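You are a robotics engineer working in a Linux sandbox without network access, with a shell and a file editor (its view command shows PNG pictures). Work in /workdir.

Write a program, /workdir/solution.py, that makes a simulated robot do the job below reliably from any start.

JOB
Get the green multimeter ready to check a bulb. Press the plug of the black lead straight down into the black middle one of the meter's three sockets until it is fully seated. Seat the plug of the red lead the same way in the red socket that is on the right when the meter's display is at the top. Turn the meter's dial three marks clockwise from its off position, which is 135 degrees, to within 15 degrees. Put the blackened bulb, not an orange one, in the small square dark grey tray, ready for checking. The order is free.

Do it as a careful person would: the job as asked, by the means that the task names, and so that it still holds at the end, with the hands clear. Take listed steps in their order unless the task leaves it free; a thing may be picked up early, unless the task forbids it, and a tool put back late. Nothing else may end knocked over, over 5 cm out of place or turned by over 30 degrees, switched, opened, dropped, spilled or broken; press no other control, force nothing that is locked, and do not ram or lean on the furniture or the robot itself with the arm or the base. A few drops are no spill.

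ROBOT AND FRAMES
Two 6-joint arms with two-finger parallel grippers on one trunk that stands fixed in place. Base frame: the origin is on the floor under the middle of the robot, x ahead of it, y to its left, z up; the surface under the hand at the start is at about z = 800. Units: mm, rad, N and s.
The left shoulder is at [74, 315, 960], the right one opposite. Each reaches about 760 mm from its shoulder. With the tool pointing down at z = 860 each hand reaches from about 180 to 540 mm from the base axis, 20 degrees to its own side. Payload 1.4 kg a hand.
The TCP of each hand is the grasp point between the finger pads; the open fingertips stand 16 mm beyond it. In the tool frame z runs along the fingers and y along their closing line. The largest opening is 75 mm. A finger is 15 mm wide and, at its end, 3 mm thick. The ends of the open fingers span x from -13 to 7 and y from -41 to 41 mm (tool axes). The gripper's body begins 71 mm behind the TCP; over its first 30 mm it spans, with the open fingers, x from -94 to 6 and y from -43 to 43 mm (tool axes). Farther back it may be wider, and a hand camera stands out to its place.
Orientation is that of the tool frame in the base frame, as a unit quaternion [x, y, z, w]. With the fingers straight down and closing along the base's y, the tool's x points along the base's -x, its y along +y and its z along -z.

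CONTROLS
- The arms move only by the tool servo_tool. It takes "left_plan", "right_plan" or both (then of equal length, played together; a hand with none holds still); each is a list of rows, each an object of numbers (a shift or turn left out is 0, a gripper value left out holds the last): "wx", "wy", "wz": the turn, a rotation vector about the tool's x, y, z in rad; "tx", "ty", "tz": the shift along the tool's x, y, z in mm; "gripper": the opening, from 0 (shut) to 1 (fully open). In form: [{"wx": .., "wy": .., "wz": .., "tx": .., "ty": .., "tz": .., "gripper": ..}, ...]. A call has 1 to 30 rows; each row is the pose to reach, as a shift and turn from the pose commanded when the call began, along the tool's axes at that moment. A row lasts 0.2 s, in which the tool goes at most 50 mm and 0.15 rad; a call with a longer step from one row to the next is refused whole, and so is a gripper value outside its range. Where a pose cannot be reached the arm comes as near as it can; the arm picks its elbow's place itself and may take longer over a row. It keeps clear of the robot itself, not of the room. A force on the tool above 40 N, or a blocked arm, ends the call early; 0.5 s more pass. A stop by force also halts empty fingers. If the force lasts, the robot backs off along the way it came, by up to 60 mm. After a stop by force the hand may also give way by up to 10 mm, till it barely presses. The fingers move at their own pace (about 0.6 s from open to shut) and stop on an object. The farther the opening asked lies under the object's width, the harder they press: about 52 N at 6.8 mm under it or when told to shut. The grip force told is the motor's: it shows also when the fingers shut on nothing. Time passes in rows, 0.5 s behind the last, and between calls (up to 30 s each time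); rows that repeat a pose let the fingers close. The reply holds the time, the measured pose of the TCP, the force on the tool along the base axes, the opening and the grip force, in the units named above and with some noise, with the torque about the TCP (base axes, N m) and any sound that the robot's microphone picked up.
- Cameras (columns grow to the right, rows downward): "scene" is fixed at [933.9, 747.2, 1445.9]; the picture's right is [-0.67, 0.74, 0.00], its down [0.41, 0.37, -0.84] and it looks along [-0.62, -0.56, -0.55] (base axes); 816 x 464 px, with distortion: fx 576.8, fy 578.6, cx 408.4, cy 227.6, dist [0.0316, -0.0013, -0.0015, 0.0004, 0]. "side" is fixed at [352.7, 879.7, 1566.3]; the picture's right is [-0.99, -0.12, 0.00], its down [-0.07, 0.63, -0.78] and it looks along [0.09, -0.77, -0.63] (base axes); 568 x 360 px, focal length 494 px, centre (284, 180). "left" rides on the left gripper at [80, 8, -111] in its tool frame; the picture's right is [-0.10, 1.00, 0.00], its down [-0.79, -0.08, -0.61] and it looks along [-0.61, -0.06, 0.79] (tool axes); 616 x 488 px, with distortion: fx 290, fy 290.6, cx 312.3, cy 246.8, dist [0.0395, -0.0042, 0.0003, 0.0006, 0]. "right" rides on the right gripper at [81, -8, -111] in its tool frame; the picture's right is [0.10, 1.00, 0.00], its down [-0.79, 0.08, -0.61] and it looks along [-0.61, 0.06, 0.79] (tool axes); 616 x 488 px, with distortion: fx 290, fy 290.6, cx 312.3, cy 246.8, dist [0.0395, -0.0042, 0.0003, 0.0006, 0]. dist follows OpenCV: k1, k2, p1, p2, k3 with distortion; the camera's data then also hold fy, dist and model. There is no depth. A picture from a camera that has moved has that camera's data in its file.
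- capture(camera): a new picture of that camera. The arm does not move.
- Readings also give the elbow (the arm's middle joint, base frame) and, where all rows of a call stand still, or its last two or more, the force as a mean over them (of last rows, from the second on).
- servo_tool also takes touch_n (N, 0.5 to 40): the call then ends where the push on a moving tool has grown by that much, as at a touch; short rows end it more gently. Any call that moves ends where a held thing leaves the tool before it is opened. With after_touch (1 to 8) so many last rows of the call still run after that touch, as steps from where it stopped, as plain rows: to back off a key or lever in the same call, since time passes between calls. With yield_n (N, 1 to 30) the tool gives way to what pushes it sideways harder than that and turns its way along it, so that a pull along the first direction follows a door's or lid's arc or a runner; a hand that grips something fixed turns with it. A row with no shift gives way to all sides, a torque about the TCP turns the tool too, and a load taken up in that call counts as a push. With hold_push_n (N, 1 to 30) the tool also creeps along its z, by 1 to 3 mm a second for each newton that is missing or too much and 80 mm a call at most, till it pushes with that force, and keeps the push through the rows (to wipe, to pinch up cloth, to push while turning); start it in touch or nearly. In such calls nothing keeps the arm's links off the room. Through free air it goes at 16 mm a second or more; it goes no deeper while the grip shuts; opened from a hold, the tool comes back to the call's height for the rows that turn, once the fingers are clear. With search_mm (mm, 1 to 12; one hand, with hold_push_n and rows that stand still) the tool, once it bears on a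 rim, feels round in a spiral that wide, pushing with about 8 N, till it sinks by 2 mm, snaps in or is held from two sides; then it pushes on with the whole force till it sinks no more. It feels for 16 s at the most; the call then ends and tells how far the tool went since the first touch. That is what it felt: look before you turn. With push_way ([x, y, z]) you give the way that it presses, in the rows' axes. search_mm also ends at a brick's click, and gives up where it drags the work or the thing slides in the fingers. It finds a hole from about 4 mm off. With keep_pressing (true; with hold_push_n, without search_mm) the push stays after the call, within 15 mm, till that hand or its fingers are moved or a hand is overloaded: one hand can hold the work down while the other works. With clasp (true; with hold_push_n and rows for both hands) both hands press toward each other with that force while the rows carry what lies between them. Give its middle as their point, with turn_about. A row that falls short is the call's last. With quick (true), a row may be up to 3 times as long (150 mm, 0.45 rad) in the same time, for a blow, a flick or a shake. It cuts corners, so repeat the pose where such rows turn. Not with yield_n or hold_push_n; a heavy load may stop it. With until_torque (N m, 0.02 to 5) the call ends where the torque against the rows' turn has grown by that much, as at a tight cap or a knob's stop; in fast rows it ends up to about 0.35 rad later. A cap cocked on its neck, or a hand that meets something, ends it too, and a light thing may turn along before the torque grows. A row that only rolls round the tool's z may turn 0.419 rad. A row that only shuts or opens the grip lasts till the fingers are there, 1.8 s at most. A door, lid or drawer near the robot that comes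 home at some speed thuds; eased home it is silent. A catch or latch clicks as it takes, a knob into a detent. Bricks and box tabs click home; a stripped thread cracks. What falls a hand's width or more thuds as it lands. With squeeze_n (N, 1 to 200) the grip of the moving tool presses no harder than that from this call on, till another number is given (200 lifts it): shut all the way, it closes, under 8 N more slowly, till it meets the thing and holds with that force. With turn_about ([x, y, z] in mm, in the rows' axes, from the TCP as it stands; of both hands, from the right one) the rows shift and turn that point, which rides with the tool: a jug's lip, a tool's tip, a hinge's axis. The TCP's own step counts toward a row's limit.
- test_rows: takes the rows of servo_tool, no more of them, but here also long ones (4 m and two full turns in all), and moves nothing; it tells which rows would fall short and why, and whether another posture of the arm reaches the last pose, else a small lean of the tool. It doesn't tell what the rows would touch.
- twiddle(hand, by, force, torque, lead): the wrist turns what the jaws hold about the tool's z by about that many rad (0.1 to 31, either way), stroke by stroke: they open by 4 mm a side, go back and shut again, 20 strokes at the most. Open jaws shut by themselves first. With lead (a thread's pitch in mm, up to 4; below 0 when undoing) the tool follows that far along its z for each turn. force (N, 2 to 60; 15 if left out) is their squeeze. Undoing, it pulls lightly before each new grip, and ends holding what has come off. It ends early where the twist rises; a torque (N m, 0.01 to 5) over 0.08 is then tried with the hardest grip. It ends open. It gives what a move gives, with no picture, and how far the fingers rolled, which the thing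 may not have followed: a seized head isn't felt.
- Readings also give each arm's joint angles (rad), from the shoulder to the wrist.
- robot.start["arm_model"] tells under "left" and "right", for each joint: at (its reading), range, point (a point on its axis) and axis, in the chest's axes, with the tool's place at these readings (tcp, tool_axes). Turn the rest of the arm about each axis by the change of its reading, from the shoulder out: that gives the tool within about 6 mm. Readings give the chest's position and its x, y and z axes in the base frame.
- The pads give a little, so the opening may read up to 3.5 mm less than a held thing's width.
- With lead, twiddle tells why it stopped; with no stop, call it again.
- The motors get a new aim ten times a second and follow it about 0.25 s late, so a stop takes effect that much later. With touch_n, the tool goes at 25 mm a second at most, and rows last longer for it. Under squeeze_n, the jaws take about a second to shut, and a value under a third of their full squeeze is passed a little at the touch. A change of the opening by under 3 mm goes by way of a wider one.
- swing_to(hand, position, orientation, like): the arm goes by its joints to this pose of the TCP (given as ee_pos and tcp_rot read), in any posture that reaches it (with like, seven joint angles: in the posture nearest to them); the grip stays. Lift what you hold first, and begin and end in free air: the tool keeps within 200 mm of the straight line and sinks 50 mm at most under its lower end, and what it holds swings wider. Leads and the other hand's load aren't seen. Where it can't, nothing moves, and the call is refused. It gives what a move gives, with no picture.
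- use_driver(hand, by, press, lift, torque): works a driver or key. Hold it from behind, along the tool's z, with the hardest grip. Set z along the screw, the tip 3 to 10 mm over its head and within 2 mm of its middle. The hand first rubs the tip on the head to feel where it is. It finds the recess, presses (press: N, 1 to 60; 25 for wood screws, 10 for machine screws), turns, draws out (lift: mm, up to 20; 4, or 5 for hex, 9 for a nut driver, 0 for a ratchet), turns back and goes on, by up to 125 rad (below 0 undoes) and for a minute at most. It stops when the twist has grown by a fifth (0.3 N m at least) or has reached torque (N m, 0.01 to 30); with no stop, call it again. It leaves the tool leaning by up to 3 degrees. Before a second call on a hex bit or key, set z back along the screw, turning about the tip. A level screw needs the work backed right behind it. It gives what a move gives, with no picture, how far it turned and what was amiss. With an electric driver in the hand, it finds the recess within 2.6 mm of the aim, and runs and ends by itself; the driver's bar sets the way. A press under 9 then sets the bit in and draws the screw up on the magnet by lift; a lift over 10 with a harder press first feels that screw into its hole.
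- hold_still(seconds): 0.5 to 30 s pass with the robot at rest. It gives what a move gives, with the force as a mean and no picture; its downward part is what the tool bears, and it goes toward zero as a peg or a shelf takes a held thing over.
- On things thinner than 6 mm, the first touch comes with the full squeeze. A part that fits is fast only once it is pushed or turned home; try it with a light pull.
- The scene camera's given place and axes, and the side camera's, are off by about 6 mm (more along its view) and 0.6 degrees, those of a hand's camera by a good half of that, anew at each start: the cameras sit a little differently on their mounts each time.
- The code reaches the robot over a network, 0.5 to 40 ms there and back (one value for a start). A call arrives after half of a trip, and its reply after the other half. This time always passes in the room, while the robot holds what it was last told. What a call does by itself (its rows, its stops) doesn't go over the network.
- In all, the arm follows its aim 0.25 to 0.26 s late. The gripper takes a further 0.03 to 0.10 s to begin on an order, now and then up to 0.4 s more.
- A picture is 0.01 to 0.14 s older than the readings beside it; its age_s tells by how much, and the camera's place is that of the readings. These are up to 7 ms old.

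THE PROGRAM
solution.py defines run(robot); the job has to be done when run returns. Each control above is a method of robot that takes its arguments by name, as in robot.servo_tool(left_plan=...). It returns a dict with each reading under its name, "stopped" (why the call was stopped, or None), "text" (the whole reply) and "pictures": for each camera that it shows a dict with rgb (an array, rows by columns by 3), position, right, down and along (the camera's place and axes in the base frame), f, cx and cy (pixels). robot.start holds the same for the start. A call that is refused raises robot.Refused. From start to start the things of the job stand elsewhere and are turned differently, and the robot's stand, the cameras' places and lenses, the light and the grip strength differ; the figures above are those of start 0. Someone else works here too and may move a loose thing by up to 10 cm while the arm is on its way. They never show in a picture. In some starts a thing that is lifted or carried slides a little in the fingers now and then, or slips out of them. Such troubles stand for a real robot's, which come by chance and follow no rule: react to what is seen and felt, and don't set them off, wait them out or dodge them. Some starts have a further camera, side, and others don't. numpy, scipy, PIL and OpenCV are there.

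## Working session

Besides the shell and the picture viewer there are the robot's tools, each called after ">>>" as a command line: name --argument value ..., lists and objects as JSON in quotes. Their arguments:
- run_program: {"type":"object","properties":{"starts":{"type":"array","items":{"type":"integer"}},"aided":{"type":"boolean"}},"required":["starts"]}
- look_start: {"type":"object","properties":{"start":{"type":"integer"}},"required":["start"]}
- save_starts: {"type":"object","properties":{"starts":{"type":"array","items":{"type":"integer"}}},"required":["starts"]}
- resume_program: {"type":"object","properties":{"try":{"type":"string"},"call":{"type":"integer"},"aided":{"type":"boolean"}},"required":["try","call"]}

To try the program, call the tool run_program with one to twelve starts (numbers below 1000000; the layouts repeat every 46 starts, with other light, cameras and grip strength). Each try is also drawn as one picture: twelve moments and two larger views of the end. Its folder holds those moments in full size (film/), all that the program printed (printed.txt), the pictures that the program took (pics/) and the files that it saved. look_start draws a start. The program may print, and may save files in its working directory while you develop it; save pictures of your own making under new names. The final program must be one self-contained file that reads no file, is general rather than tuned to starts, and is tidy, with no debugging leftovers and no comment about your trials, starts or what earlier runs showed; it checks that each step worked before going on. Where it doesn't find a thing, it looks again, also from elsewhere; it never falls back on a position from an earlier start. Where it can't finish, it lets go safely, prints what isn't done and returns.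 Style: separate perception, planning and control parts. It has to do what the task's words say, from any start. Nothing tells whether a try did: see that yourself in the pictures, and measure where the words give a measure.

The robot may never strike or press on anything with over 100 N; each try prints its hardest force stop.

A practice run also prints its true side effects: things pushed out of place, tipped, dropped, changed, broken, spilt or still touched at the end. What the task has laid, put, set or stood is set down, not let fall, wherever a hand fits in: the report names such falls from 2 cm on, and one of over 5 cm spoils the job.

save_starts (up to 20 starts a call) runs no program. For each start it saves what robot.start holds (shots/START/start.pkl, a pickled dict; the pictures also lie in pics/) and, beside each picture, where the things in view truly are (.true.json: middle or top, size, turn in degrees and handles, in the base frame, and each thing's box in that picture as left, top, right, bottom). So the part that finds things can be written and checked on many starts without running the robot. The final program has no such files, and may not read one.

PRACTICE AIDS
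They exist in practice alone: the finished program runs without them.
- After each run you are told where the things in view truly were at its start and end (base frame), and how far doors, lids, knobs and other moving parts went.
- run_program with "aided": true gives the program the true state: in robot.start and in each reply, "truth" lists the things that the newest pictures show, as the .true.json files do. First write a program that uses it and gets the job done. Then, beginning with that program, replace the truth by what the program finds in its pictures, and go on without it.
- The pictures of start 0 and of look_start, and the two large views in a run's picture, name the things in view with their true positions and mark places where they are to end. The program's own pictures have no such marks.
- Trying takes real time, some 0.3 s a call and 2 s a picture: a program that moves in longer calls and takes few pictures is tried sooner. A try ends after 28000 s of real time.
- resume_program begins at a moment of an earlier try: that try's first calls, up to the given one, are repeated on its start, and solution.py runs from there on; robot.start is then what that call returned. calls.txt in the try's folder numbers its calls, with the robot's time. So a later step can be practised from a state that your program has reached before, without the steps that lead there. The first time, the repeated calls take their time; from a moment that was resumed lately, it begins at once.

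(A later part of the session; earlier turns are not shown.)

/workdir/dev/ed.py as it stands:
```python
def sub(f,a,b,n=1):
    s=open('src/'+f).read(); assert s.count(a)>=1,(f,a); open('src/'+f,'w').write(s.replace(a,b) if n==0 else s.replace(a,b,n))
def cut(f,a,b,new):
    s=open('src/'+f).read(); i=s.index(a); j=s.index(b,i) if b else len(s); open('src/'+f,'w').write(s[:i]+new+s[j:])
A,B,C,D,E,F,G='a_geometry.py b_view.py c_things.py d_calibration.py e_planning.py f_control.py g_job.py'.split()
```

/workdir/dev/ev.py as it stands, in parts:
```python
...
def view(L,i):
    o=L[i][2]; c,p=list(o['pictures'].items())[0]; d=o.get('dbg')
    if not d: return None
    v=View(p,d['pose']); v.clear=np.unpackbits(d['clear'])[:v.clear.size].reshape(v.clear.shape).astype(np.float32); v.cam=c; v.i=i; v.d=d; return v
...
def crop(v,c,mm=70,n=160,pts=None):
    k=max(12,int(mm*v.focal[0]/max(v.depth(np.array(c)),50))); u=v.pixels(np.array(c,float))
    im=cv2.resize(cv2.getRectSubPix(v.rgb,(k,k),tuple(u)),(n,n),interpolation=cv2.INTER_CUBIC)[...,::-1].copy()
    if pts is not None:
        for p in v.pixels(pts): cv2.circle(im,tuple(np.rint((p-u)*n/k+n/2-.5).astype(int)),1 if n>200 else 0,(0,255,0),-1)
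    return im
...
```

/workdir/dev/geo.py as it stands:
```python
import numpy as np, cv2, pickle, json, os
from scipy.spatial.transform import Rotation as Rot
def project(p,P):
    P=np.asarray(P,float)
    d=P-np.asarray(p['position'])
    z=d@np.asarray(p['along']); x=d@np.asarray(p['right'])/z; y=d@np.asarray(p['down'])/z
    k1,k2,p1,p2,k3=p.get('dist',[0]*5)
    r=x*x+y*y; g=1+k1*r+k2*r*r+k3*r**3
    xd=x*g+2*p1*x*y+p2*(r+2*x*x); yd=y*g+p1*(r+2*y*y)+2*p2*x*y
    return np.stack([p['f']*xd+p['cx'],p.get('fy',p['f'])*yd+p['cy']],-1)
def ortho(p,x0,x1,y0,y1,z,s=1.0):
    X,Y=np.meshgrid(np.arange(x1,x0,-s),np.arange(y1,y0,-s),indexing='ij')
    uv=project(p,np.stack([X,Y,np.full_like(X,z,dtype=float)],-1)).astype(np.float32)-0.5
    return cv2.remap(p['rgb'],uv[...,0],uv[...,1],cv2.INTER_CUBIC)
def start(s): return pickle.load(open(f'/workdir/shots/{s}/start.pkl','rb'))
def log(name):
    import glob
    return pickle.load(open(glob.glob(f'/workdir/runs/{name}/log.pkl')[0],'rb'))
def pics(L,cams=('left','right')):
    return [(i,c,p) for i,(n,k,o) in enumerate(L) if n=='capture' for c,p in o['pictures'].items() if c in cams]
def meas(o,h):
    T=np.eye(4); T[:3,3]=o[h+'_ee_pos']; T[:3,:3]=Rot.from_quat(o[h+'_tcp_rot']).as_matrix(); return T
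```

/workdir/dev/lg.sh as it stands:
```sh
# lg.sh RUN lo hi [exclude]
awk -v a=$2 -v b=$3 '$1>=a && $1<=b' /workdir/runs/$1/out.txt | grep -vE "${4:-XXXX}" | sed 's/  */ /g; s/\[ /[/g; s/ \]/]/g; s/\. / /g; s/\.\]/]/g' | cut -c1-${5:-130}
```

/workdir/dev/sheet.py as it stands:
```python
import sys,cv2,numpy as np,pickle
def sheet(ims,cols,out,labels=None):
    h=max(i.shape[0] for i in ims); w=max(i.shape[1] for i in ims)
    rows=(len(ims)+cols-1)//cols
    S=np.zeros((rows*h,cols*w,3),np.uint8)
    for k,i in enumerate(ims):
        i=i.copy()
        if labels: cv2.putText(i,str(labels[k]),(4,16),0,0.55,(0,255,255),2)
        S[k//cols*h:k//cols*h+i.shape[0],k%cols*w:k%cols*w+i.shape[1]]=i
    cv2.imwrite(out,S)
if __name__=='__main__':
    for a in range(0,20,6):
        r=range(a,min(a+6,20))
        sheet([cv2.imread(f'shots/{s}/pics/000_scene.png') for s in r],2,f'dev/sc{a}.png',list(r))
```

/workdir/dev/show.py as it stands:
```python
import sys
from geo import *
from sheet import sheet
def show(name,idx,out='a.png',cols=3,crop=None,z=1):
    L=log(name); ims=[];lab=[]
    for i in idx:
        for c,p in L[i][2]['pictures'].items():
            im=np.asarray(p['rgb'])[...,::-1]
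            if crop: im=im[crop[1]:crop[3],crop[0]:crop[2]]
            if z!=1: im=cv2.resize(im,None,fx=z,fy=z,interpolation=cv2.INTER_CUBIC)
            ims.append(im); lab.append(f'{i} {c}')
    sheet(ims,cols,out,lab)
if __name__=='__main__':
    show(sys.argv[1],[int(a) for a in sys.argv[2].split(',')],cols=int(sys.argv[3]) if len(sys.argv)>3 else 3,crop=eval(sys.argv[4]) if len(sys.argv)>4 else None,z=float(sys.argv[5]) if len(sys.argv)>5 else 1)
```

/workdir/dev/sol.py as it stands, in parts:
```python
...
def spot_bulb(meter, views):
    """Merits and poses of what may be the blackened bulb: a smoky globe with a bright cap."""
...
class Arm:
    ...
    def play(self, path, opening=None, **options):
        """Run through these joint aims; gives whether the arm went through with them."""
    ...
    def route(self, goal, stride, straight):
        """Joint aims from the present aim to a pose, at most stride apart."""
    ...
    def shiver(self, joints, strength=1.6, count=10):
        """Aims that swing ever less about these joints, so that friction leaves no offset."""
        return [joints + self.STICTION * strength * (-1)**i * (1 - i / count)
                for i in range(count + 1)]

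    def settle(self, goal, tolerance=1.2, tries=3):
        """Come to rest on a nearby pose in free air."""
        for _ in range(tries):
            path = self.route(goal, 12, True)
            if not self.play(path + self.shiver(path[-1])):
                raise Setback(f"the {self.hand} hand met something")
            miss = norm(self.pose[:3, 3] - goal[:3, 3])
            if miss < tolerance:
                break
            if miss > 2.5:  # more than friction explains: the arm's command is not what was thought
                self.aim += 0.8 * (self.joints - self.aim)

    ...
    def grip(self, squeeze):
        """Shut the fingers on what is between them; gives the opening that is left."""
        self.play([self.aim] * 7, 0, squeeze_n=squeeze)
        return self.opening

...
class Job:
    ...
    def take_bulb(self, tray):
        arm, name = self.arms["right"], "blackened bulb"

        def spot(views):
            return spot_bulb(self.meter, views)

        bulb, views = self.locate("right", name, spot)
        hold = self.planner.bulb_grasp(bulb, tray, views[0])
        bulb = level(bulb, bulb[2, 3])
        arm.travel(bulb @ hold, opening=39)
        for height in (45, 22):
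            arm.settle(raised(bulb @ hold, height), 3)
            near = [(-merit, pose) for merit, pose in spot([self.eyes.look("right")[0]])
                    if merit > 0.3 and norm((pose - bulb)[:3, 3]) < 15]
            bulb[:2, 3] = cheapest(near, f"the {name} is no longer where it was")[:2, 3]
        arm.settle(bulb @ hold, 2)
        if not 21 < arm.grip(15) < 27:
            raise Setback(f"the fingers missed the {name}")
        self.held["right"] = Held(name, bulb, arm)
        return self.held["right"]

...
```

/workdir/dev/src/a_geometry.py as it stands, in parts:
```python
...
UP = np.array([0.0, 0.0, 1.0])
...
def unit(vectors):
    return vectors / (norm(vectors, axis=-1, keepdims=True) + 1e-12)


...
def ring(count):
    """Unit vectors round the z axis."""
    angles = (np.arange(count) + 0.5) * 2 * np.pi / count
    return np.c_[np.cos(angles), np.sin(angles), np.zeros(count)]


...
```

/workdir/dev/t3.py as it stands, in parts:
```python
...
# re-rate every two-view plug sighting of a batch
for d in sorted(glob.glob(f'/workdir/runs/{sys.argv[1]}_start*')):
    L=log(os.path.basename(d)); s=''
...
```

View /workdir/dev/a.png

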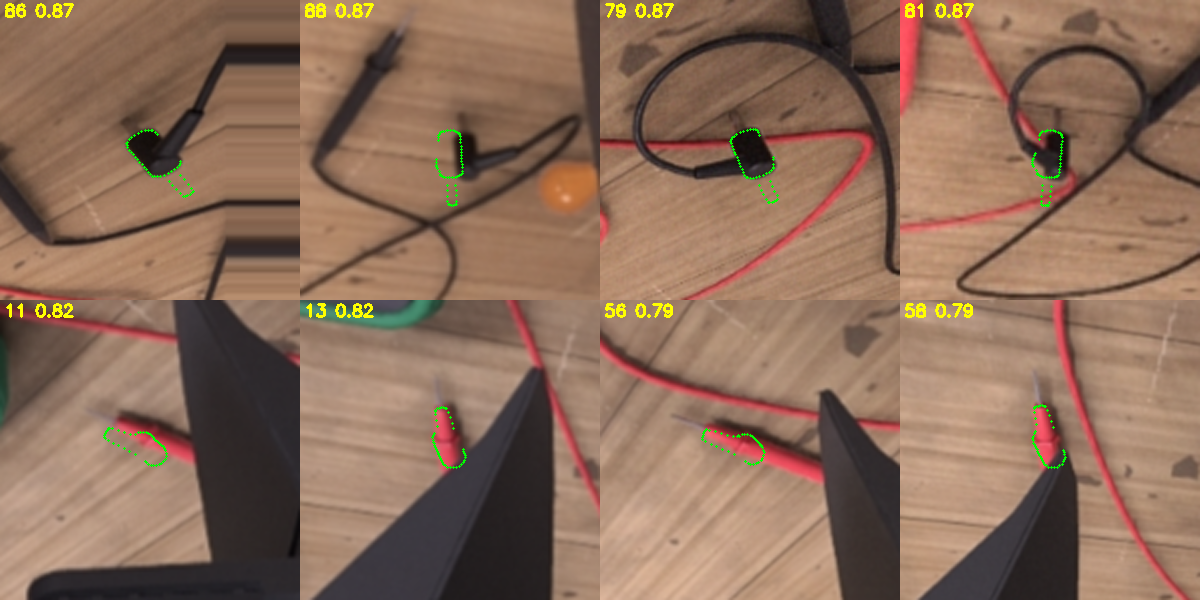

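```bash
cd /workdir/dev; for d in ../runs/01[4789]_*; do echo -n "${d##*start}: $(grep -E 'bulb grasp|grip right (1[5-9]|2[0-9])' $d/out.txt | awk '{printf "%s ", ($2=="bulb")? "l"$5"h"$7 : $4}'); "; done; echo; sh lg.sh 019_start616 8 24 "meter fit" 130; cat > t5.py <<'E'
from ev import *
import sys
L=log(sys.argv[1]); ims=[];lab=[]
for i in map(int,sys.argv[2].split(',')):
    v=view(L,i); c,p=max(spot_bulb(v.d['meter'],[v]),key=lambda r:r[0]); s=unit(p[:3,3]-v.eye); a=unit(np.cross(s,UP)); b=np.cross(s,a)
    ims.append(crop(v,p[:3,3],100,300,p[:3,3]+12.5*ring(30)[:,:2]@[a,b])); lab.append(f'{i} {c:.2f}'); print(i,p[:3,3],v.d['tool'][:3,3],v.eye)
sheet(ims,4,'a.png',lab)
E
python - <<'E'
from geo import *
print([i for i,c,p in pics(log('019_start616')) if i<45])
E
```

```text
100: l10h-180 24.1 ; 102: l20h0 24.0 ; 104: l10h0 23.9 ; 105: l20h-180 24.1 ; 106: l10h0 24.0 ; 15: l10h0 23.8 ; 17: l20h0 24.1 ; 18: l20h0 24.0 ; 19: l0h0 24.1 ; 22: l20h0 24.0 ; 98: l10h0 24.1 ; 99: l10h-180 24.3 ; 102: l20h0 24.0 ; 22: l20h0 24.0 ; 98: l10h0 24.1 ; 20: l10h0 24.0 ; 21: l10h0 23.9 ; 23: l10h-180 24.1 ; 24: l10h0 24.2 ; 25: l10h0 24.0 ; 26: l20h-15 24.1 ; 27: l10h0 23.9 ; 28: l10h0 23.9 ; 30: l10h-180 24.1 ; 31: l10h0 23.9 ; 32: l10h0 24.1 ; 68: l20h0 24.1 ; 490: l10h-180 24.3 ; 533: l10h-180 24.3 ; 572: l10h0 23.9 ; 616: l20h0 21.8 l20h0 23.8 ; 654: l20h0 24.0 ; 697: l20h0 23.8 ; 769: l0h0 24.0 ; 816: l20h15 24.2 ; 863: l10h0 24.1 ; 875: l10h0 24.0 ; 922: l10h0 23.9 ; 969: l10h0 24.0 ; 
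9 spot_tray 1 1.04 [460 -75 810 0 0 36]
11 spot_tray 1 0.86 [474 -83 810 0 0 42]
12 spot_bulb 1 0.83 [587 -143 812 -4 4 88] 0.47 [703 460 813 10 7 -86]
14 spot_bulb 1 0.94 [589 -151 812 -4 4 97] 0.42 [732 -223 813 15 0 -155]
14 bulb grasp lean 20 heading 0
16 settled [0.6 -0.1 2.3]
17 spot_bulb 1 0.81 [589 -150 812 0 7 87] 0.31 [592 -130 812 2 1 -110]
18 settled [-0.9 0.3 -1.5]
19 spot_bulb 1 0.6 [589 -150 813 -11 9 102] 0.3 [589 -131 815 -10 13 82]
22 settled [6.3 1.3 3.9]
23 grip right 21.8 11.0
24 reply stopped in row 4 (right hand): the held thing left the tool; the commanded pose is now the measured one
24 SETBACK the blackened bulb slipped out of the fingers
[7, 8, 11, 14, 17, 19, 30, 32, 36, 39]
```

```bash
cd /workdir/dev; python show.py 019_start616 14,19,32,39 2; sh lg.sh 019_start616 0 44 "spot_" 130 | grep -E "meter|mount|settled"
```

```text
5 spot meter [447.8 118.3 837.1 0.8 -1.7 -4.3] 0.74
7 mount right 0.96 [77 -7.4 -109.7]
8 meter fit 174 0.98 [5.9 -27.9 0.2 -2.3 0 2.4]
11 meter fit 190 0.96 [-3.2 -1 -1.9 -0 -0 0.2]
14 meter fit none
16 settled [0.6 -0.1 2.3]
17 meter fit none
18 settled [-0.9 0.3 -1.5]
19 meter fit none
22 settled [6.3 1.3 3.9]
30 meter fit 193 0.95 [-1.6 2.4 -0.2 0.1 -0.1 0.2]
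32 meter fit none
35 settled [0.5 1 1.4]
36 meter fit none
38 settled [-0.2 -0 -1.8]
39 meter fit none
41 settled [1.1 -0 -0.4]
```

View /workdir/dev/a.png

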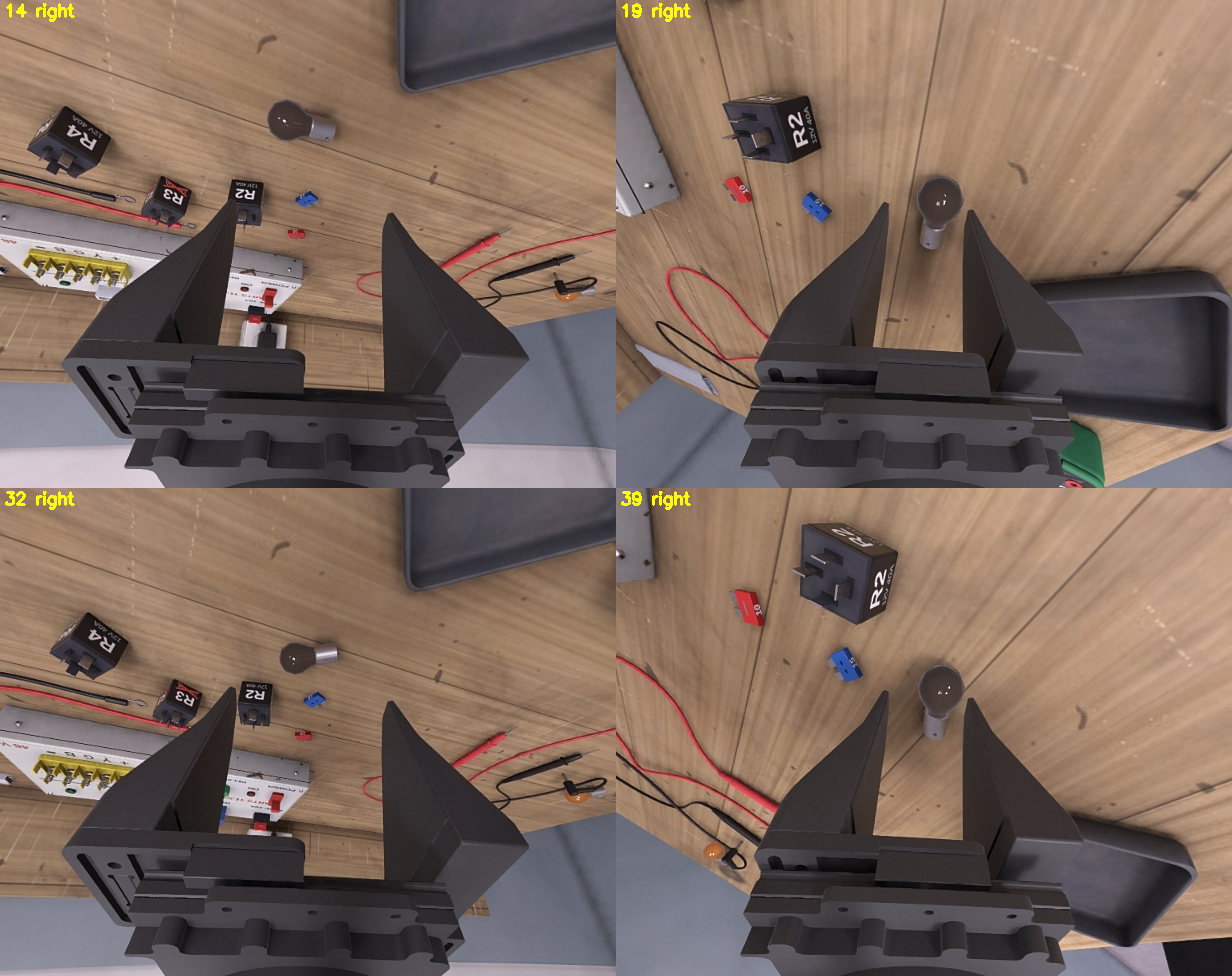

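```bash
cd /workdir/dev; python - <<'E'
from geo import *
L=log('019_start616')
for i in (16,18,20,21,22,23,24,38,40,41,42):
    n,k,o=L[i]
    if n=='servo_tool': print(i,o['right_ee_pos'],o['right_contact_force'],o['right_joint angles'],o['stopped'],[round(v,1) for v in list(k['right_plan'][-1].values())[:3]])
E
```

```text
16 [581.1, -160.1, 870.1] [-3.9, -1.6, 0.1] [0.374, 0.883, 0.0, 1.051, 0.902, 1.672, -1.354] None [-0.9, 8.6, 25.9]
18 [579.8, -159.3, 843.4] [-3.1, -1.7, -0.8] [0.375, 0.906, 0.0, 1.112, 0.824, 1.674, -1.354] None [-1.1, 7.0, 21.8]
20 [587.4, -158.8, 828.1] [4.6, 2.0, 0.7] [0.375, 0.927, 0.0, 1.147, 0.735, 1.682, -1.361] None [-1.1, 6.6, 20.9]
21 [584.7, -159.4, 829.0] [1.8, 1.3, 1.1] [0.375, 0.922, 0.0, 1.152, 0.744, 1.684, -1.358] None [-0.5, 6.3, 2.2]
22 [587.2, -157.9, 826.6] [3.4, 1.0, 1.5] [0.375, 0.925, 0.0, 1.161, 0.721, 1.682, -1.365] None [-0.8, 4.4, 3.6]
23 [591.3, -157.5, 830.2] [2.7, 0.7, 1.5] [0.375, 0.923, 0.0, 1.155, 0.709, 1.689, -1.367] None [0.0, -0.0, 0.0]
24 [587.6, -162.3, 837.4] [5.2, 2.8, 1.0] [0.372, 0.922, 0.0, 1.121, 0.778, 1.693, -1.368] stopped in row 4 (right hand): the held thing left the tool; the commanded pose is now the measured one [1.8, -20.9, -42.2]
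38 [613.5, -152.1, 841.8] [0.6, 0.9, 0.3] [0.323, 0.99, 0.0, 0.96, 0.887, 1.524, -1.77] None [1.6, 0.9, 1.9]
40 [615.6, -152.2, 826.4] [4.2, 2.1, -0.2] [0.321, 1.002, 0.0, 1.004, 0.819, 1.522, -1.772] None [-0.5, 6.9, 20.8]
41 [614.7, -152.0, 821.2] [-2.1, -0.4, 0.9] [0.323, 1.005, 0.0, 1.018, 0.805, 1.529, -1.777] None [-1.0, 2.5, 3.2]
42 [613.3, -152.6, 820.5] [3.0, 0.2, 0.9] [0.325, 1.004, 0.0, 1.023, 0.805, 1.529, -1.775] None [0.0, 0.0, 0.0]
```

```bash
cd /workdir/dev; sed -n 19,25p ../runs/019_start616/calls.txt | cut -c1-150; cat > ../solution.py <<'E'
import cv2, numpy as np
def run(robot):
    ims=[]
    for c in ("right","scene"):
        r=robot.capture(camera=c); ims.append(np.asarray(r["pictures"][c]["rgb"])[:460,:,::-1])
        print([(t['name'],t['centre'],t['yaw']) for t in r.get('truth',[]) if 'ened' in t['name']])
    cv2.imwrite("now.png",np.hstack(ims))
E
```

```text
19 24.9 s capture
20 28.1 s servo_tool
21 31.0 s servo_tool
22 33.9 s servo_tool
23 37.1 s servo_tool
24 38.2 s servo_tool
25 39.3 s servo_tool
```

>>> resume_program --try "019_start616" --call 22 --aided true

```text
start 616: the program ran to its end; ended at 34 s after 2 calls; force stops 0; side effects: bulb is still touched; picture: runs/020_start616/film.png
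truly, at the start (base frame, mm): 
truly, at the end (base frame, mm): 
truly, parts that move: green multimeter dial turns from 0 (shut) to 180 (open) degrees: 0 at the start, 0 to 0 on the way, 0 at the end; green multimeter hold button slides from 0 (shut) to 2 (open) mm: -0 at the start, -0 to -0 on the way, -0 at the end; green multimeter light button slides from 0 (shut) to 2 (open) mm: -0 at the start, -0 to -0 on the way, -0 at the end; green multimeter max button slides from 0 (shut) to 2 (open) mm: -0 at the start, -0 to -0 on the way, -0 at the end; green multimeter rel button slides from 0 (shut) to 2 (open) mm: -0 at the start, -0 to -0 on the way, -0 at the end; right bench drawer slides from 0 (shut) to 320 (open) mm: 0 at the start, 0 to 0 on the way, 0 at the end; left bench drawer slides from 0 (shut) to 320 (open) mm: 0 at the start, 0 to 0 on the way, 0 at the end
[]
[]
```

View /workdir/runs/020_start616/now.png

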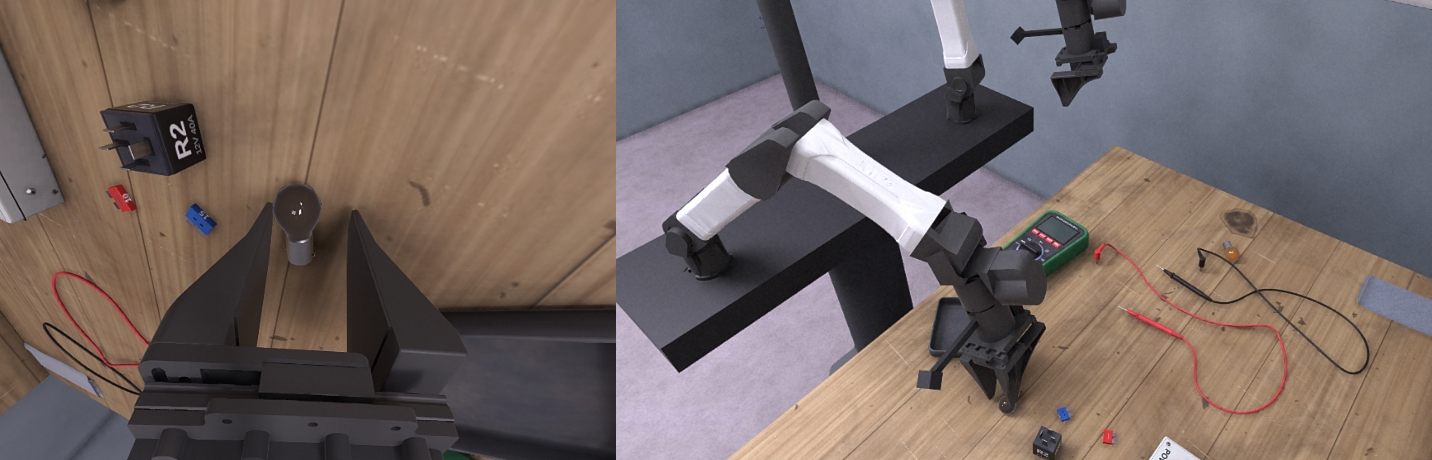

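```bash
cd /workdir/dev; cat > e1.py <<'E'
from ed import *
sub(F,'''            path = self.route(goal, 12, True)
            if not self.play(path + self.shiver(path[-1])):
''','''            path = self.route(goal, 8, True)
            ahead = 0.8 * abs(self.STICTION) * np.tanh((path[-1] - self.joints) / 0.005)
            if not self.play([*(path + ahead), *self.shiver(path[-1])]):
''')
sub(G,'''        if not 21 < arm.grip(15) < 27:''','''        if norm((arm.pose - bulb @ hold)[:2, 3]) > 5 or not 22.5 < arm.grip(15) < 27:''')
E
python e1.py; cat > t6.py <<'E'
from geo import *
import glob,sys
for d in sorted(glob.glob(f'/workdir/runs/{sys.argv[1]}_start*')):
    if not os.path.exists(d+'/log.pkl'): continue
    L=log(os.path.basename(d)); T={}; near={}; s=''
    for i,(n,k,o) in enumerate(L):
        for nm,t in T.items():
            for h in('left','right'):
                if h+'_ee_pos' in o: near[nm]=min(near.get(nm,999),np.linalg.norm(np.subtract(o[h+'_ee_pos'],t['centre'])))
        for t in o.get('truth',[]):
            nm=t['name']
            if nm.endswith(('plug','meter','tray','ened bulb')):
                if nm in T and np.linalg.norm(np.subtract(T[nm]['centre'],t['centre']))>12 and near.get(nm,999)>(100 if 'meter' in nm else 40): s+=f" {i} {nm} {T[nm]['centre']}>{t['centre']} near {near.get(nm,999):.0f};"
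                if nm not in T or T[nm]['centre']!=t['centre']: near.pop(nm,None)
                T[nm]=t
    if s: print(os.path.basename(d),s[:300])
E
python t6.py '01[0-8]'
```

```text
011_start0  36 red lead plug [506.0, 274.0, 816.0]>[505.0, 275.0, 875.0] near 75; 38 red lead plug [505.0, 275.0, 875.0]>[522.0, 91.0, 887.0] near 189; 94 black lead plug [601.0, 369.0, 870.0]>[509.0, 75.0, 878.0] near 305;
011_start16  53 red lead plug [577.0, 195.0, 816.0]>[574.0, 195.0, 872.0] near 76; 55 red lead plug [574.0, 195.0, 872.0]>[394.0, 29.0, 879.0] near 247; 95 black lead plug [600.0, 316.0, 816.0]>[598.0, 316.0, 873.0] near 73; 97 black lead plug [598.0, 316.0, 873.0]>[398.0, 56.0, 879.0] near 337;
011_start2  35 red lead plug [529.0, 270.0, 816.0]>[527.0, 270.0, 875.0] near 79; 37 red lead plug [527.0, 270.0, 875.0]>[450.0, 68.0, 880.0] near 215; 75 black lead plug [456.0, 326.0, 816.0]>[452.0, 326.0, 876.0] near 83; 77 black lead plug [452.0, 326.0, 876.0]>[416.0, 72.0, 878.0] near 257;
011_start3  38 red lead plug [564.0, 176.0, 816.0]>[560.0, 177.0, 871.0] near 79; 40 red lead plug [560.0, 177.0, 871.0]>[375.0, 62.0, 876.0] near 228; 129 black lead plug [456.0, 222.0, 877.0]>[370.0, 94.0, 881.0] near 163;
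012_start0  60 red lead plug [508.0, 272.0, 816.0]>[493.0, 271.0, 879.0] near 87; 62 red lead plug [493.0, 271.0, 879.0]>[536.0, 82.0, 882.0] near 187; 102 black lead plug [604.0, 369.0, 816.0]>[601.0, 369.0, 871.0] near 68; 104 black lead plug [601.0, 369.0, 871.0]>[509.0, 64.0, 884.0] near 309;
012_start1  41 red lead plug [477.0, 113.0, 816.0]>[474.0, 114.0, 873.0] near 86; 43 red lead plug [474.0, 114.0, 873.0]>[372.0, -81.0, 882.0] near 247; 108 black lead plug [436.0, 198.0, 876.0]>[368.0, -57.0, 883.0] near 285;
012_start11  157 black lead plug [460.0, 221.0, 875.0]>[448.0, -40.0, 841.0] near 205;
012_start12  60 red lead plug [427.0, 159.0, 815.0]>[423.0, 161.0, 877.0] near 93; 62 red lead plug [423.0, 161.0, 877.0]>[556.0, 27.0, 885.0] near 201; 68 red lead plug [524.0, 39.0, 864.0]>[558.0, 23.0, 863.0] near 53;
012_start13  59 red lead plug [520.0, 246.0, 815.0]>[517.0, 246.0, 873.0] near 82;
012_start14  62 red lead plug [510.0, 84.0, 816.0]>[507.0, 84.0, 873.0] near 72; 64 red lead plug [507.0, 84.0, 873.0]>[600.0, -9.0, 889.0] near 134;
012_start4  43 red lead plug [420.0, 116.0, 876.0]>[361.0, -15.0, 884.0] near 136; 79 black lead plug [481.0, 136.0, 875.0]>[368.0, 17.0, 886.0] near 165;
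012_start5  59 red lead plug [450.0, 157.0, 878.0]>[407.0, -7.0, 886.0] near 161; 106 black lead plug [407.0, 245.0, 816.0]>[404.0, 245.0, 879.0] near 80; 108 black lead plug [404.0, 245.0, 879.0]>[418.0, 24.0, 887.0] near 222;
012_start6  56 red lead plug [466.0, 180.0, 815.0]>[463.0, 180.0, 874.0] near 86; 80 red lead plug [463.0, 180.0, 874.0]>[529.0, -70.0, 841.0] near 182; 100 black lead plug [587.0, 329.0, 816.0]>[582.0, 331.0, 869.0] near 71; 121 black lead plug [574.0, 329.0, 816.0]>[569.0, 330.0, 871.0] near 70; 123 black le
012_start7  55 red lead plug [586.0, 133.0, 816.0]>[583.0, 134.0, 872.0] near 73; 57 red lead plug [583.0, 134.0, 872.0]>[475.0, -53.0, 887.0] near 220; 167 black lead plug [592.0, 329.0, 887.0]>[447.0, -35.0, 874.0] near 392;
012_start8  38 red lead plug [614.0, 114.0, 815.0]>[612.0, 114.0, 868.0] near 72; 40 red lead plug [612.0, 114.0, 868.0]>[486.0, 3.0, 878.0] near 165;
012_start9  60 red lead plug [448.0, 160.0, 876.0]>[464.0, 23.0, 884.0] near 146; 97 black lead plug [574.0, 209.0, 816.0]>[572.0, 209.0, 873.0] near 80; 99 black lead plug [572.0, 209.0, 873.0]>[464.0, 43.0, 878.0] near 210;
013_start52  59 red lead plug [468.0, 178.0, 818.0]>[466.0, 178.0, 879.0] near 84; 83 red lead plug [466.0, 178.0, 879.0]>[524.0, -63.0, 841.0] near 179; 96 black lead plug [584.0, 328.0, 815.0]>[581.0, 327.0, 873.0] near 78; 118 black lead plug [581.0, 327.0, 873.0]>[496.0, -67.0, 841.0] near 391;
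013_start53  58 red lead plug [586.0, 133.0, 816.0]>[584.0, 134.0, 871.0] near 74; 60 red lead plug [584.0, 134.0, 871.0]>[479.0, -51.0, 887.0] near 218; 97 black lead plug [591.0, 329.0, 816.0]>[589.0, 329.0, 872.0] near 80; 99 black lead plug [589.0, 329.0, 872.0]>[449.0, -41.0, 874.0] near 393; 241 black lea
013_start54  40 red lead plug [613.0, 113.0, 871.0]>[490.0, 2.0, 879.0] near 164; 76 green multimeter [442.0, 74.0, 826.0]>[446.0, 69.0, 837.0] near 108; 78 red lead plug [482.0, 6.0, 882.0]>[460.0, 37.0, 906.0] near 51; 81 red lead plug [460.0, 37.0, 905.0]>[421.0, 62.0, 913.0] near 44; 83 red lead plug [421.0
013_start55  61 red lead plug [449.0, 159.0, 816.0]>[447.0, 161.0, 875.0] near 82; 96 red lead plug [447.0, 161.0, 875.0]>[464.0, 18.0, 841.0] near 129; 109 black lead plug [570.0, 210.0, 875.0]>[464.0, 42.0, 880.0] near 212;
013_start57  60 red lead plug [520.0, 174.0, 815.0]>[518.0, 175.0, 875.0] near 66; 97 red lead plug [518.0, 175.0, 875.0]>[455.0, -54.0, 847.0] near 170; 150 red lead plug [457.0, 0.0, 904.0]>[429.0, 19.0, 905.0] near 51; 223 red lead plug [429.0, 19.0, 905.0]>[455.0, -34.0, 841.0] near 40; 235 black lead plug 
013_start58  59 red lead plug [422.0, 159.0, 876.0]>[560.0, 29.0, 887.0] near 202; 119 red lead plug [554.0, 30.0, 865.0]>[559.0, 28.0, 877.0] near 42; 127 red lead plug [559.0, 28.0, 877.0]>[512.0, 20.0, 877.0] near 56; 165 black lead plug [467.0, 217.0, 814.0]>[464.0, 219.0, 875.0] near 88; 167 black lead plu
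013_start59  64 red lead plug [520.0, 245.0, 815.0]>[518.0, 245.0, 874.0] near 84; 97 red lead plug [518.0, 245.0, 874.0]>[537.0, 17.0, 848.0] near 195; 185 black lead plug [616.0, 330.0, 817.0]>[594.0, 326.0, 875.0] near 78; 187 black lead plug [594.0, 326.0, 875.0]>[486.0, 67.0, 873.0] near 297;
013_start60  58 red lead plug [510.0, 85.0, 816.0]>[508.0, 85.0, 876.0] near 78; 60 red lead plug [508.0, 85.0, 876.0]>[603.0, -11.0, 890.0] near 139; 111 green multimeter [519.0, -23.0, 831.0]>[514.0, -22.0, 843.0] near 103; 113 green multimeter [514.0, -22.0, 843.0]>[510.0, -23.0, 857.0] near 107; 113 red lea
013_start66  39 red lead plug [470.0, 219.0, 877.0]>[385.0, 53.0, 879.0] near 206; 69 black lead plug [424.0, 335.0, 881.0]>[359.0, 37.0, 889.0] near 313;
013_start78  86 red lead plug [529.0, 283.0, 816.0]>[528.0, 282.0, 878.0] near 86; 88 red lead plug [528.0, 282.0, 878.0]>[648.0, 52.0, 886.0] near 261; 127 black lead plug [485.0, 376.0, 872.0]>[650.0, 30.0, 885.0] near 381; 142 black lead plug [650.0, 30.0, 853.0]>[651.0, 29.0, 865.0] near 41;
014_start100  67 red lead plug [610.0, 114.0, 868.0]>[490.0, 2.0, 875.0] near 161;
014_start102  155 red lead plug [508.0, 220.0, 816.0]>[505.0, 221.0, 877.0] near 73; 156 black lead plug [524.0, 265.0, 817.0]>[532.0, 279.0, 805.0] near 234; 156 red lead plug [505.0, 221.0, 877.0]>[623.0, 69.0, 889.0] near 190;
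014_start104  96 red lead plug [423.0, 159.0, 878.0]>[559.0, 26.0, 887.0] near 201;
014_start105  89 red lead plug [520.0, 246.0, 815.0]>[518.0, 246.0, 876.0] near 85;
014_start106  116 red lead plug [508.0, 84.0, 874.0]>[607.0, -25.0, 891.0] near 150;
014_start15  99 red lead plug [403.0, 99.0, 816.0]>[401.0, 100.0, 878.0] near 85; 100 red lead plug [401.0, 100.0, 878.0]>[438.0, -8.0, 889.0] near 125;
014_start17  94 red lead plug [554.0, 145.0, 815.0]>[554.0, 145.0, 876.0] near 83; 95 red lead plug [554.0, 145.0, 876.0]>[577.0, 38.0, 876.0] near 100;
014_start18  75 red lead plug [533.0, 171.0, 816.0]>[517.0, 175.0, 877.0] near 83; 76 red lead plug [517.0, 175.0, 877.0]>[471.0, 23.0, 887.0] near 160;
014_start19  75 red lead plug [438.0, 158.0, 877.0]>[482.0, -15.0, 886.0] near 179;
014_start22  89 red lead plug [545.0, 144.0, 819.0]>[531.0, 147.0, 878.0] near 81; 90 red lead plug [531.0, 147.0, 878.0]>[570.0, 87.0, 890.0] near 66;
014_start98  92 red lead plug [467.0, 178.0, 817.0]>[465.0, 179.0, 877.0] near 84;
014_start99  84 red lead plug [586.0, 134.0, 816.0]>[584.0, 135.0, 872.0] near 75; 85 red lead plug [584.0, 135.0, 872.0]>[479.0, -52.0, 886.0] near 218;
015_start15  44 red lead plug [398.0, 100.0, 876.0]>[438.0, -8.0, 887.0] near 126; 108 black lead plug [401.0, 177.0, 806.0]>[397.0, 178.0, 854.0] near 72;
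015_start19  44 red lead plug [433.0, 159.0, 816.0]>[430.0, 160.0, 878.0] near 80; 66 red lead plug [430.0, 160.0, 878.0]>[484.0, -21.0, 841.0] near 150; 79 black lead plug [588.0, 176.0, 831.0]>[588.0, 186.0, 850.0] near 44;
016_start104  44 red lead plug [423.0, 159.0, 838.0]>[433.0, 167.0, 862.0] near 53; 64 red lead plug [430.0, 165.0, 816.0]>[426.0, 166.0, 875.0] near 90; 90 red lead plug [426.0, 166.0, 875.0]>[559.0, 25.0, 841.0] near 75; 101 black lead plug [469.0, 219.0, 815.0]>[463.0, 220.0, 883.0] near 98; 122 black lead pl
016_start15  24 red lead plug [401.0, 100.0, 839.0]>[391.0, 103.0, 861.0] near 56; 47 red lead plug [393.0, 101.0, 816.0]>[392.0, 102.0, 877.0] near 86; 48 red lead plug [392.0, 102.0, 877.0]>[442.0, -9.0, 888.0] near 132; 94 black lead plug [401.0, 159.0, 816.0]>[399.0, 160.0, 841.0] near 52; 95 black lead plu
016_start19  65 red lead plug [441.0, 163.0, 878.0]>[484.0, -21.0, 841.0] near 136; 79 black lead plug [588.0, 176.0, 832.0]>[589.0, 189.0, 869.0] near 58; 161 black lead plug [601.0, 163.0, 882.0]>[460.0, -39.0, 841.0] near 241;
016_start98  24 red lead plug [468.0, 178.0, 817.0]>[466.0, 178.0, 879.0] near 85; 25 red lead plug [466.0, 178.0, 879.0]>[401.0, 218.0, 872.0] near 78; 29 red lead plug [372.0, 220.0, 825.0]>[465.0, 205.0, 815.0] near 103; 30 red lead plug [465.0, 205.0, 815.0]>[503.0, 197.0, 815.0] near 51; 32 red lead plug [
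017_start102  147 red lead plug [509.0, 221.0, 816.0]>[508.0, 221.0, 877.0] near 71; 148 black lead plug [524.0, 265.0, 817.0]>[531.0, 279.0, 808.0] near 193; 148 red lead plug [508.0, 221.0, 877.0]>[639.0, 130.0, 890.0] near 155; 267 black lead plug [530.0, 276.0, 806.0]>[527.0, 275.0, 849.0] near 53; 288 black
017_start22  89 red lead plug [543.0, 144.0, 818.0]>[523.0, 148.0, 877.0] near 84; 90 red lead plug [523.0, 148.0, 877.0]>[573.0, 83.0, 887.0] near 72; 312 red lead plug [574.0, 82.0, 861.0]>[572.0, 82.0, 884.0] near 46; 544 red lead plug [570.0, 84.0, 862.0]>[570.0, 84.0, 883.0] near 44; 789 red lead plug [576
017_start98  103 red lead plug [470.0, 177.0, 818.0]>[468.0, 177.0, 878.0] near 83; 145 red lead plug [468.0, 177.0, 878.0]>[527.0, -68.0, 841.0] near 189; 162 black lead plug [582.0, 326.0, 873.0]>[502.0, -68.0, 887.0] near 391;
018_start20  73 red lead plug [467.0, 220.0, 874.0]>[384.0, 52.0, 875.0] near 207; 112 black lead plug [426.0, 336.0, 875.0]>[359.0, 39.0, 882.0] near 312;
018_start21  69 red lead plug [527.0, 176.0, 876.0]>[415.0, 117.0, 881.0] near 136; 107 black lead plug [404.0, 183.0, 813.0]>[402.0, 184.0, 876.0] near 85; 108 black lead plug [402.0, 184.0, 876.0]>[443.0, 119.0, 881.0] near 84;
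018_start23  87 red lead plug [491.0, 161.0, 872.0]>[442.0, -3.0, 880.0] near 187; 128 black lead plug [595.0, 292.0, 887.0]>[439.0, 20.0, 875.0] near 326;
018_start24  70 red lead plug [529.0, 168.0, 875.0]>[442.0, 75.0, 882.0] near 129; 130 black lead plug [405.0, 180.0, 816.0]>[400.0, 180.0, 878.0] near 87; 131 black lead plug [400.0, 180.0, 878.0]>[452.0, 92.0, 888.0] near 116;
018_start25  114 red lead plug [371.0, 127.0, 816.0]>[368.0, 128.0, 878.0] near 88; 115 red lead plug [368.0, 128.0, 878.0]>[415.0, -2.0, 886.0] near 149; 159 black lead plug [548.0, 149.0, 872.0]>[419.0, 25.0, 878.0] near 199;
018_start26  71 red lead plug [580.0, 221.0, 816.0]>[569.0, 224.0, 872.0] near 79; 123 red lead plug [569.0, 224.0, 872.0]>[564.0, 61.0, 841.0] near 164; 140 black lead plug [622.0, 308.0, 817.0]>[621.0, 308.0, 870.0] near 76; 141 black lead plug [621.0, 308.0, 870.0]>[537.0, 49.0, 876.0] near 276;
018_start27  81 red lead plug [554.0, 89.0, 817.0]>[554.0, 88.0, 884.0] near 93; 82 red lead plug [554.0, 88.0, 884.0]>[397.0, -81.0, 874.0] near 242; 126 black lead plug [566.0, 280.0, 816.0]>[562.0, 281.0, 875.0] near 81; 127 black lead plug [562.0, 281.0, 875.0]>[389.0, -64.0, 886.0] near 398;
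018_start28  93 red lead plug [623.0, 6.0, 816.0]>[621.0, 7.0, 890.0] near 105; 118 red lead plug [621.0, 7.0, 890.0]>[530.0, -80.0, 841.0] near 140; 134 black lead plug [587.0, 140.0, 816.0]>[584.0, 141.0, 875.0] near 88; 135 black lead plug [584.0, 141.0, 875.0]>[516.0, -95.0, 889.0] near 257;
018_start30  95 red lead plug [516.0, 174.0, 816.0]>[513.0, 175.0, 874.0] near 79; 122 red lead plug [513.0, 175.0, 874.0]>[471.0, -42.0, 841.0] near 162; 135 black lead plug [619.0, 272.0, 883.0]>[461.0, -18.0, 876.0] near 330;
018_start31  166 red lead plug [538.0, 127.0, 873.0]>[451.0, -36.0, 841.0] near 146; 183 black lead plug [584.0, 150.0, 816.0]>[585.0, 150.0, 891.0] near 99; 184 black lead plug [585.0, 150.0, 891.0]>[455.0, 1.0, 879.0] near 208;
018_start32  103 red lead plug [524.0, 282.0, 879.0]>[651.0, 50.0, 892.0] near 262; 161 black lead plug [491.0, 375.0, 816.0]>[489.0, 375.0, 876.0] near 84; 162 black lead plug [489.0, 375.0, 876.0]>[654.0, 31.0, 891.0] near 380;
018_start68  112 red lead plug [542.0, 146.0, 817.0]>[530.0, 148.0, 879.0] near 83; 113 red lead plug [530.0, 148.0, 879.0]>[560.0, 85.0, 889.0] near 67; 169 black lead plug [716.0, 222.0, 816.0]>[714.0, 222.0, 853.0] near 47; 170 black lead plug [714.0, 222.0, 853.0]>[565.0, 235.0, 851.0] near 150; 193 black l
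```

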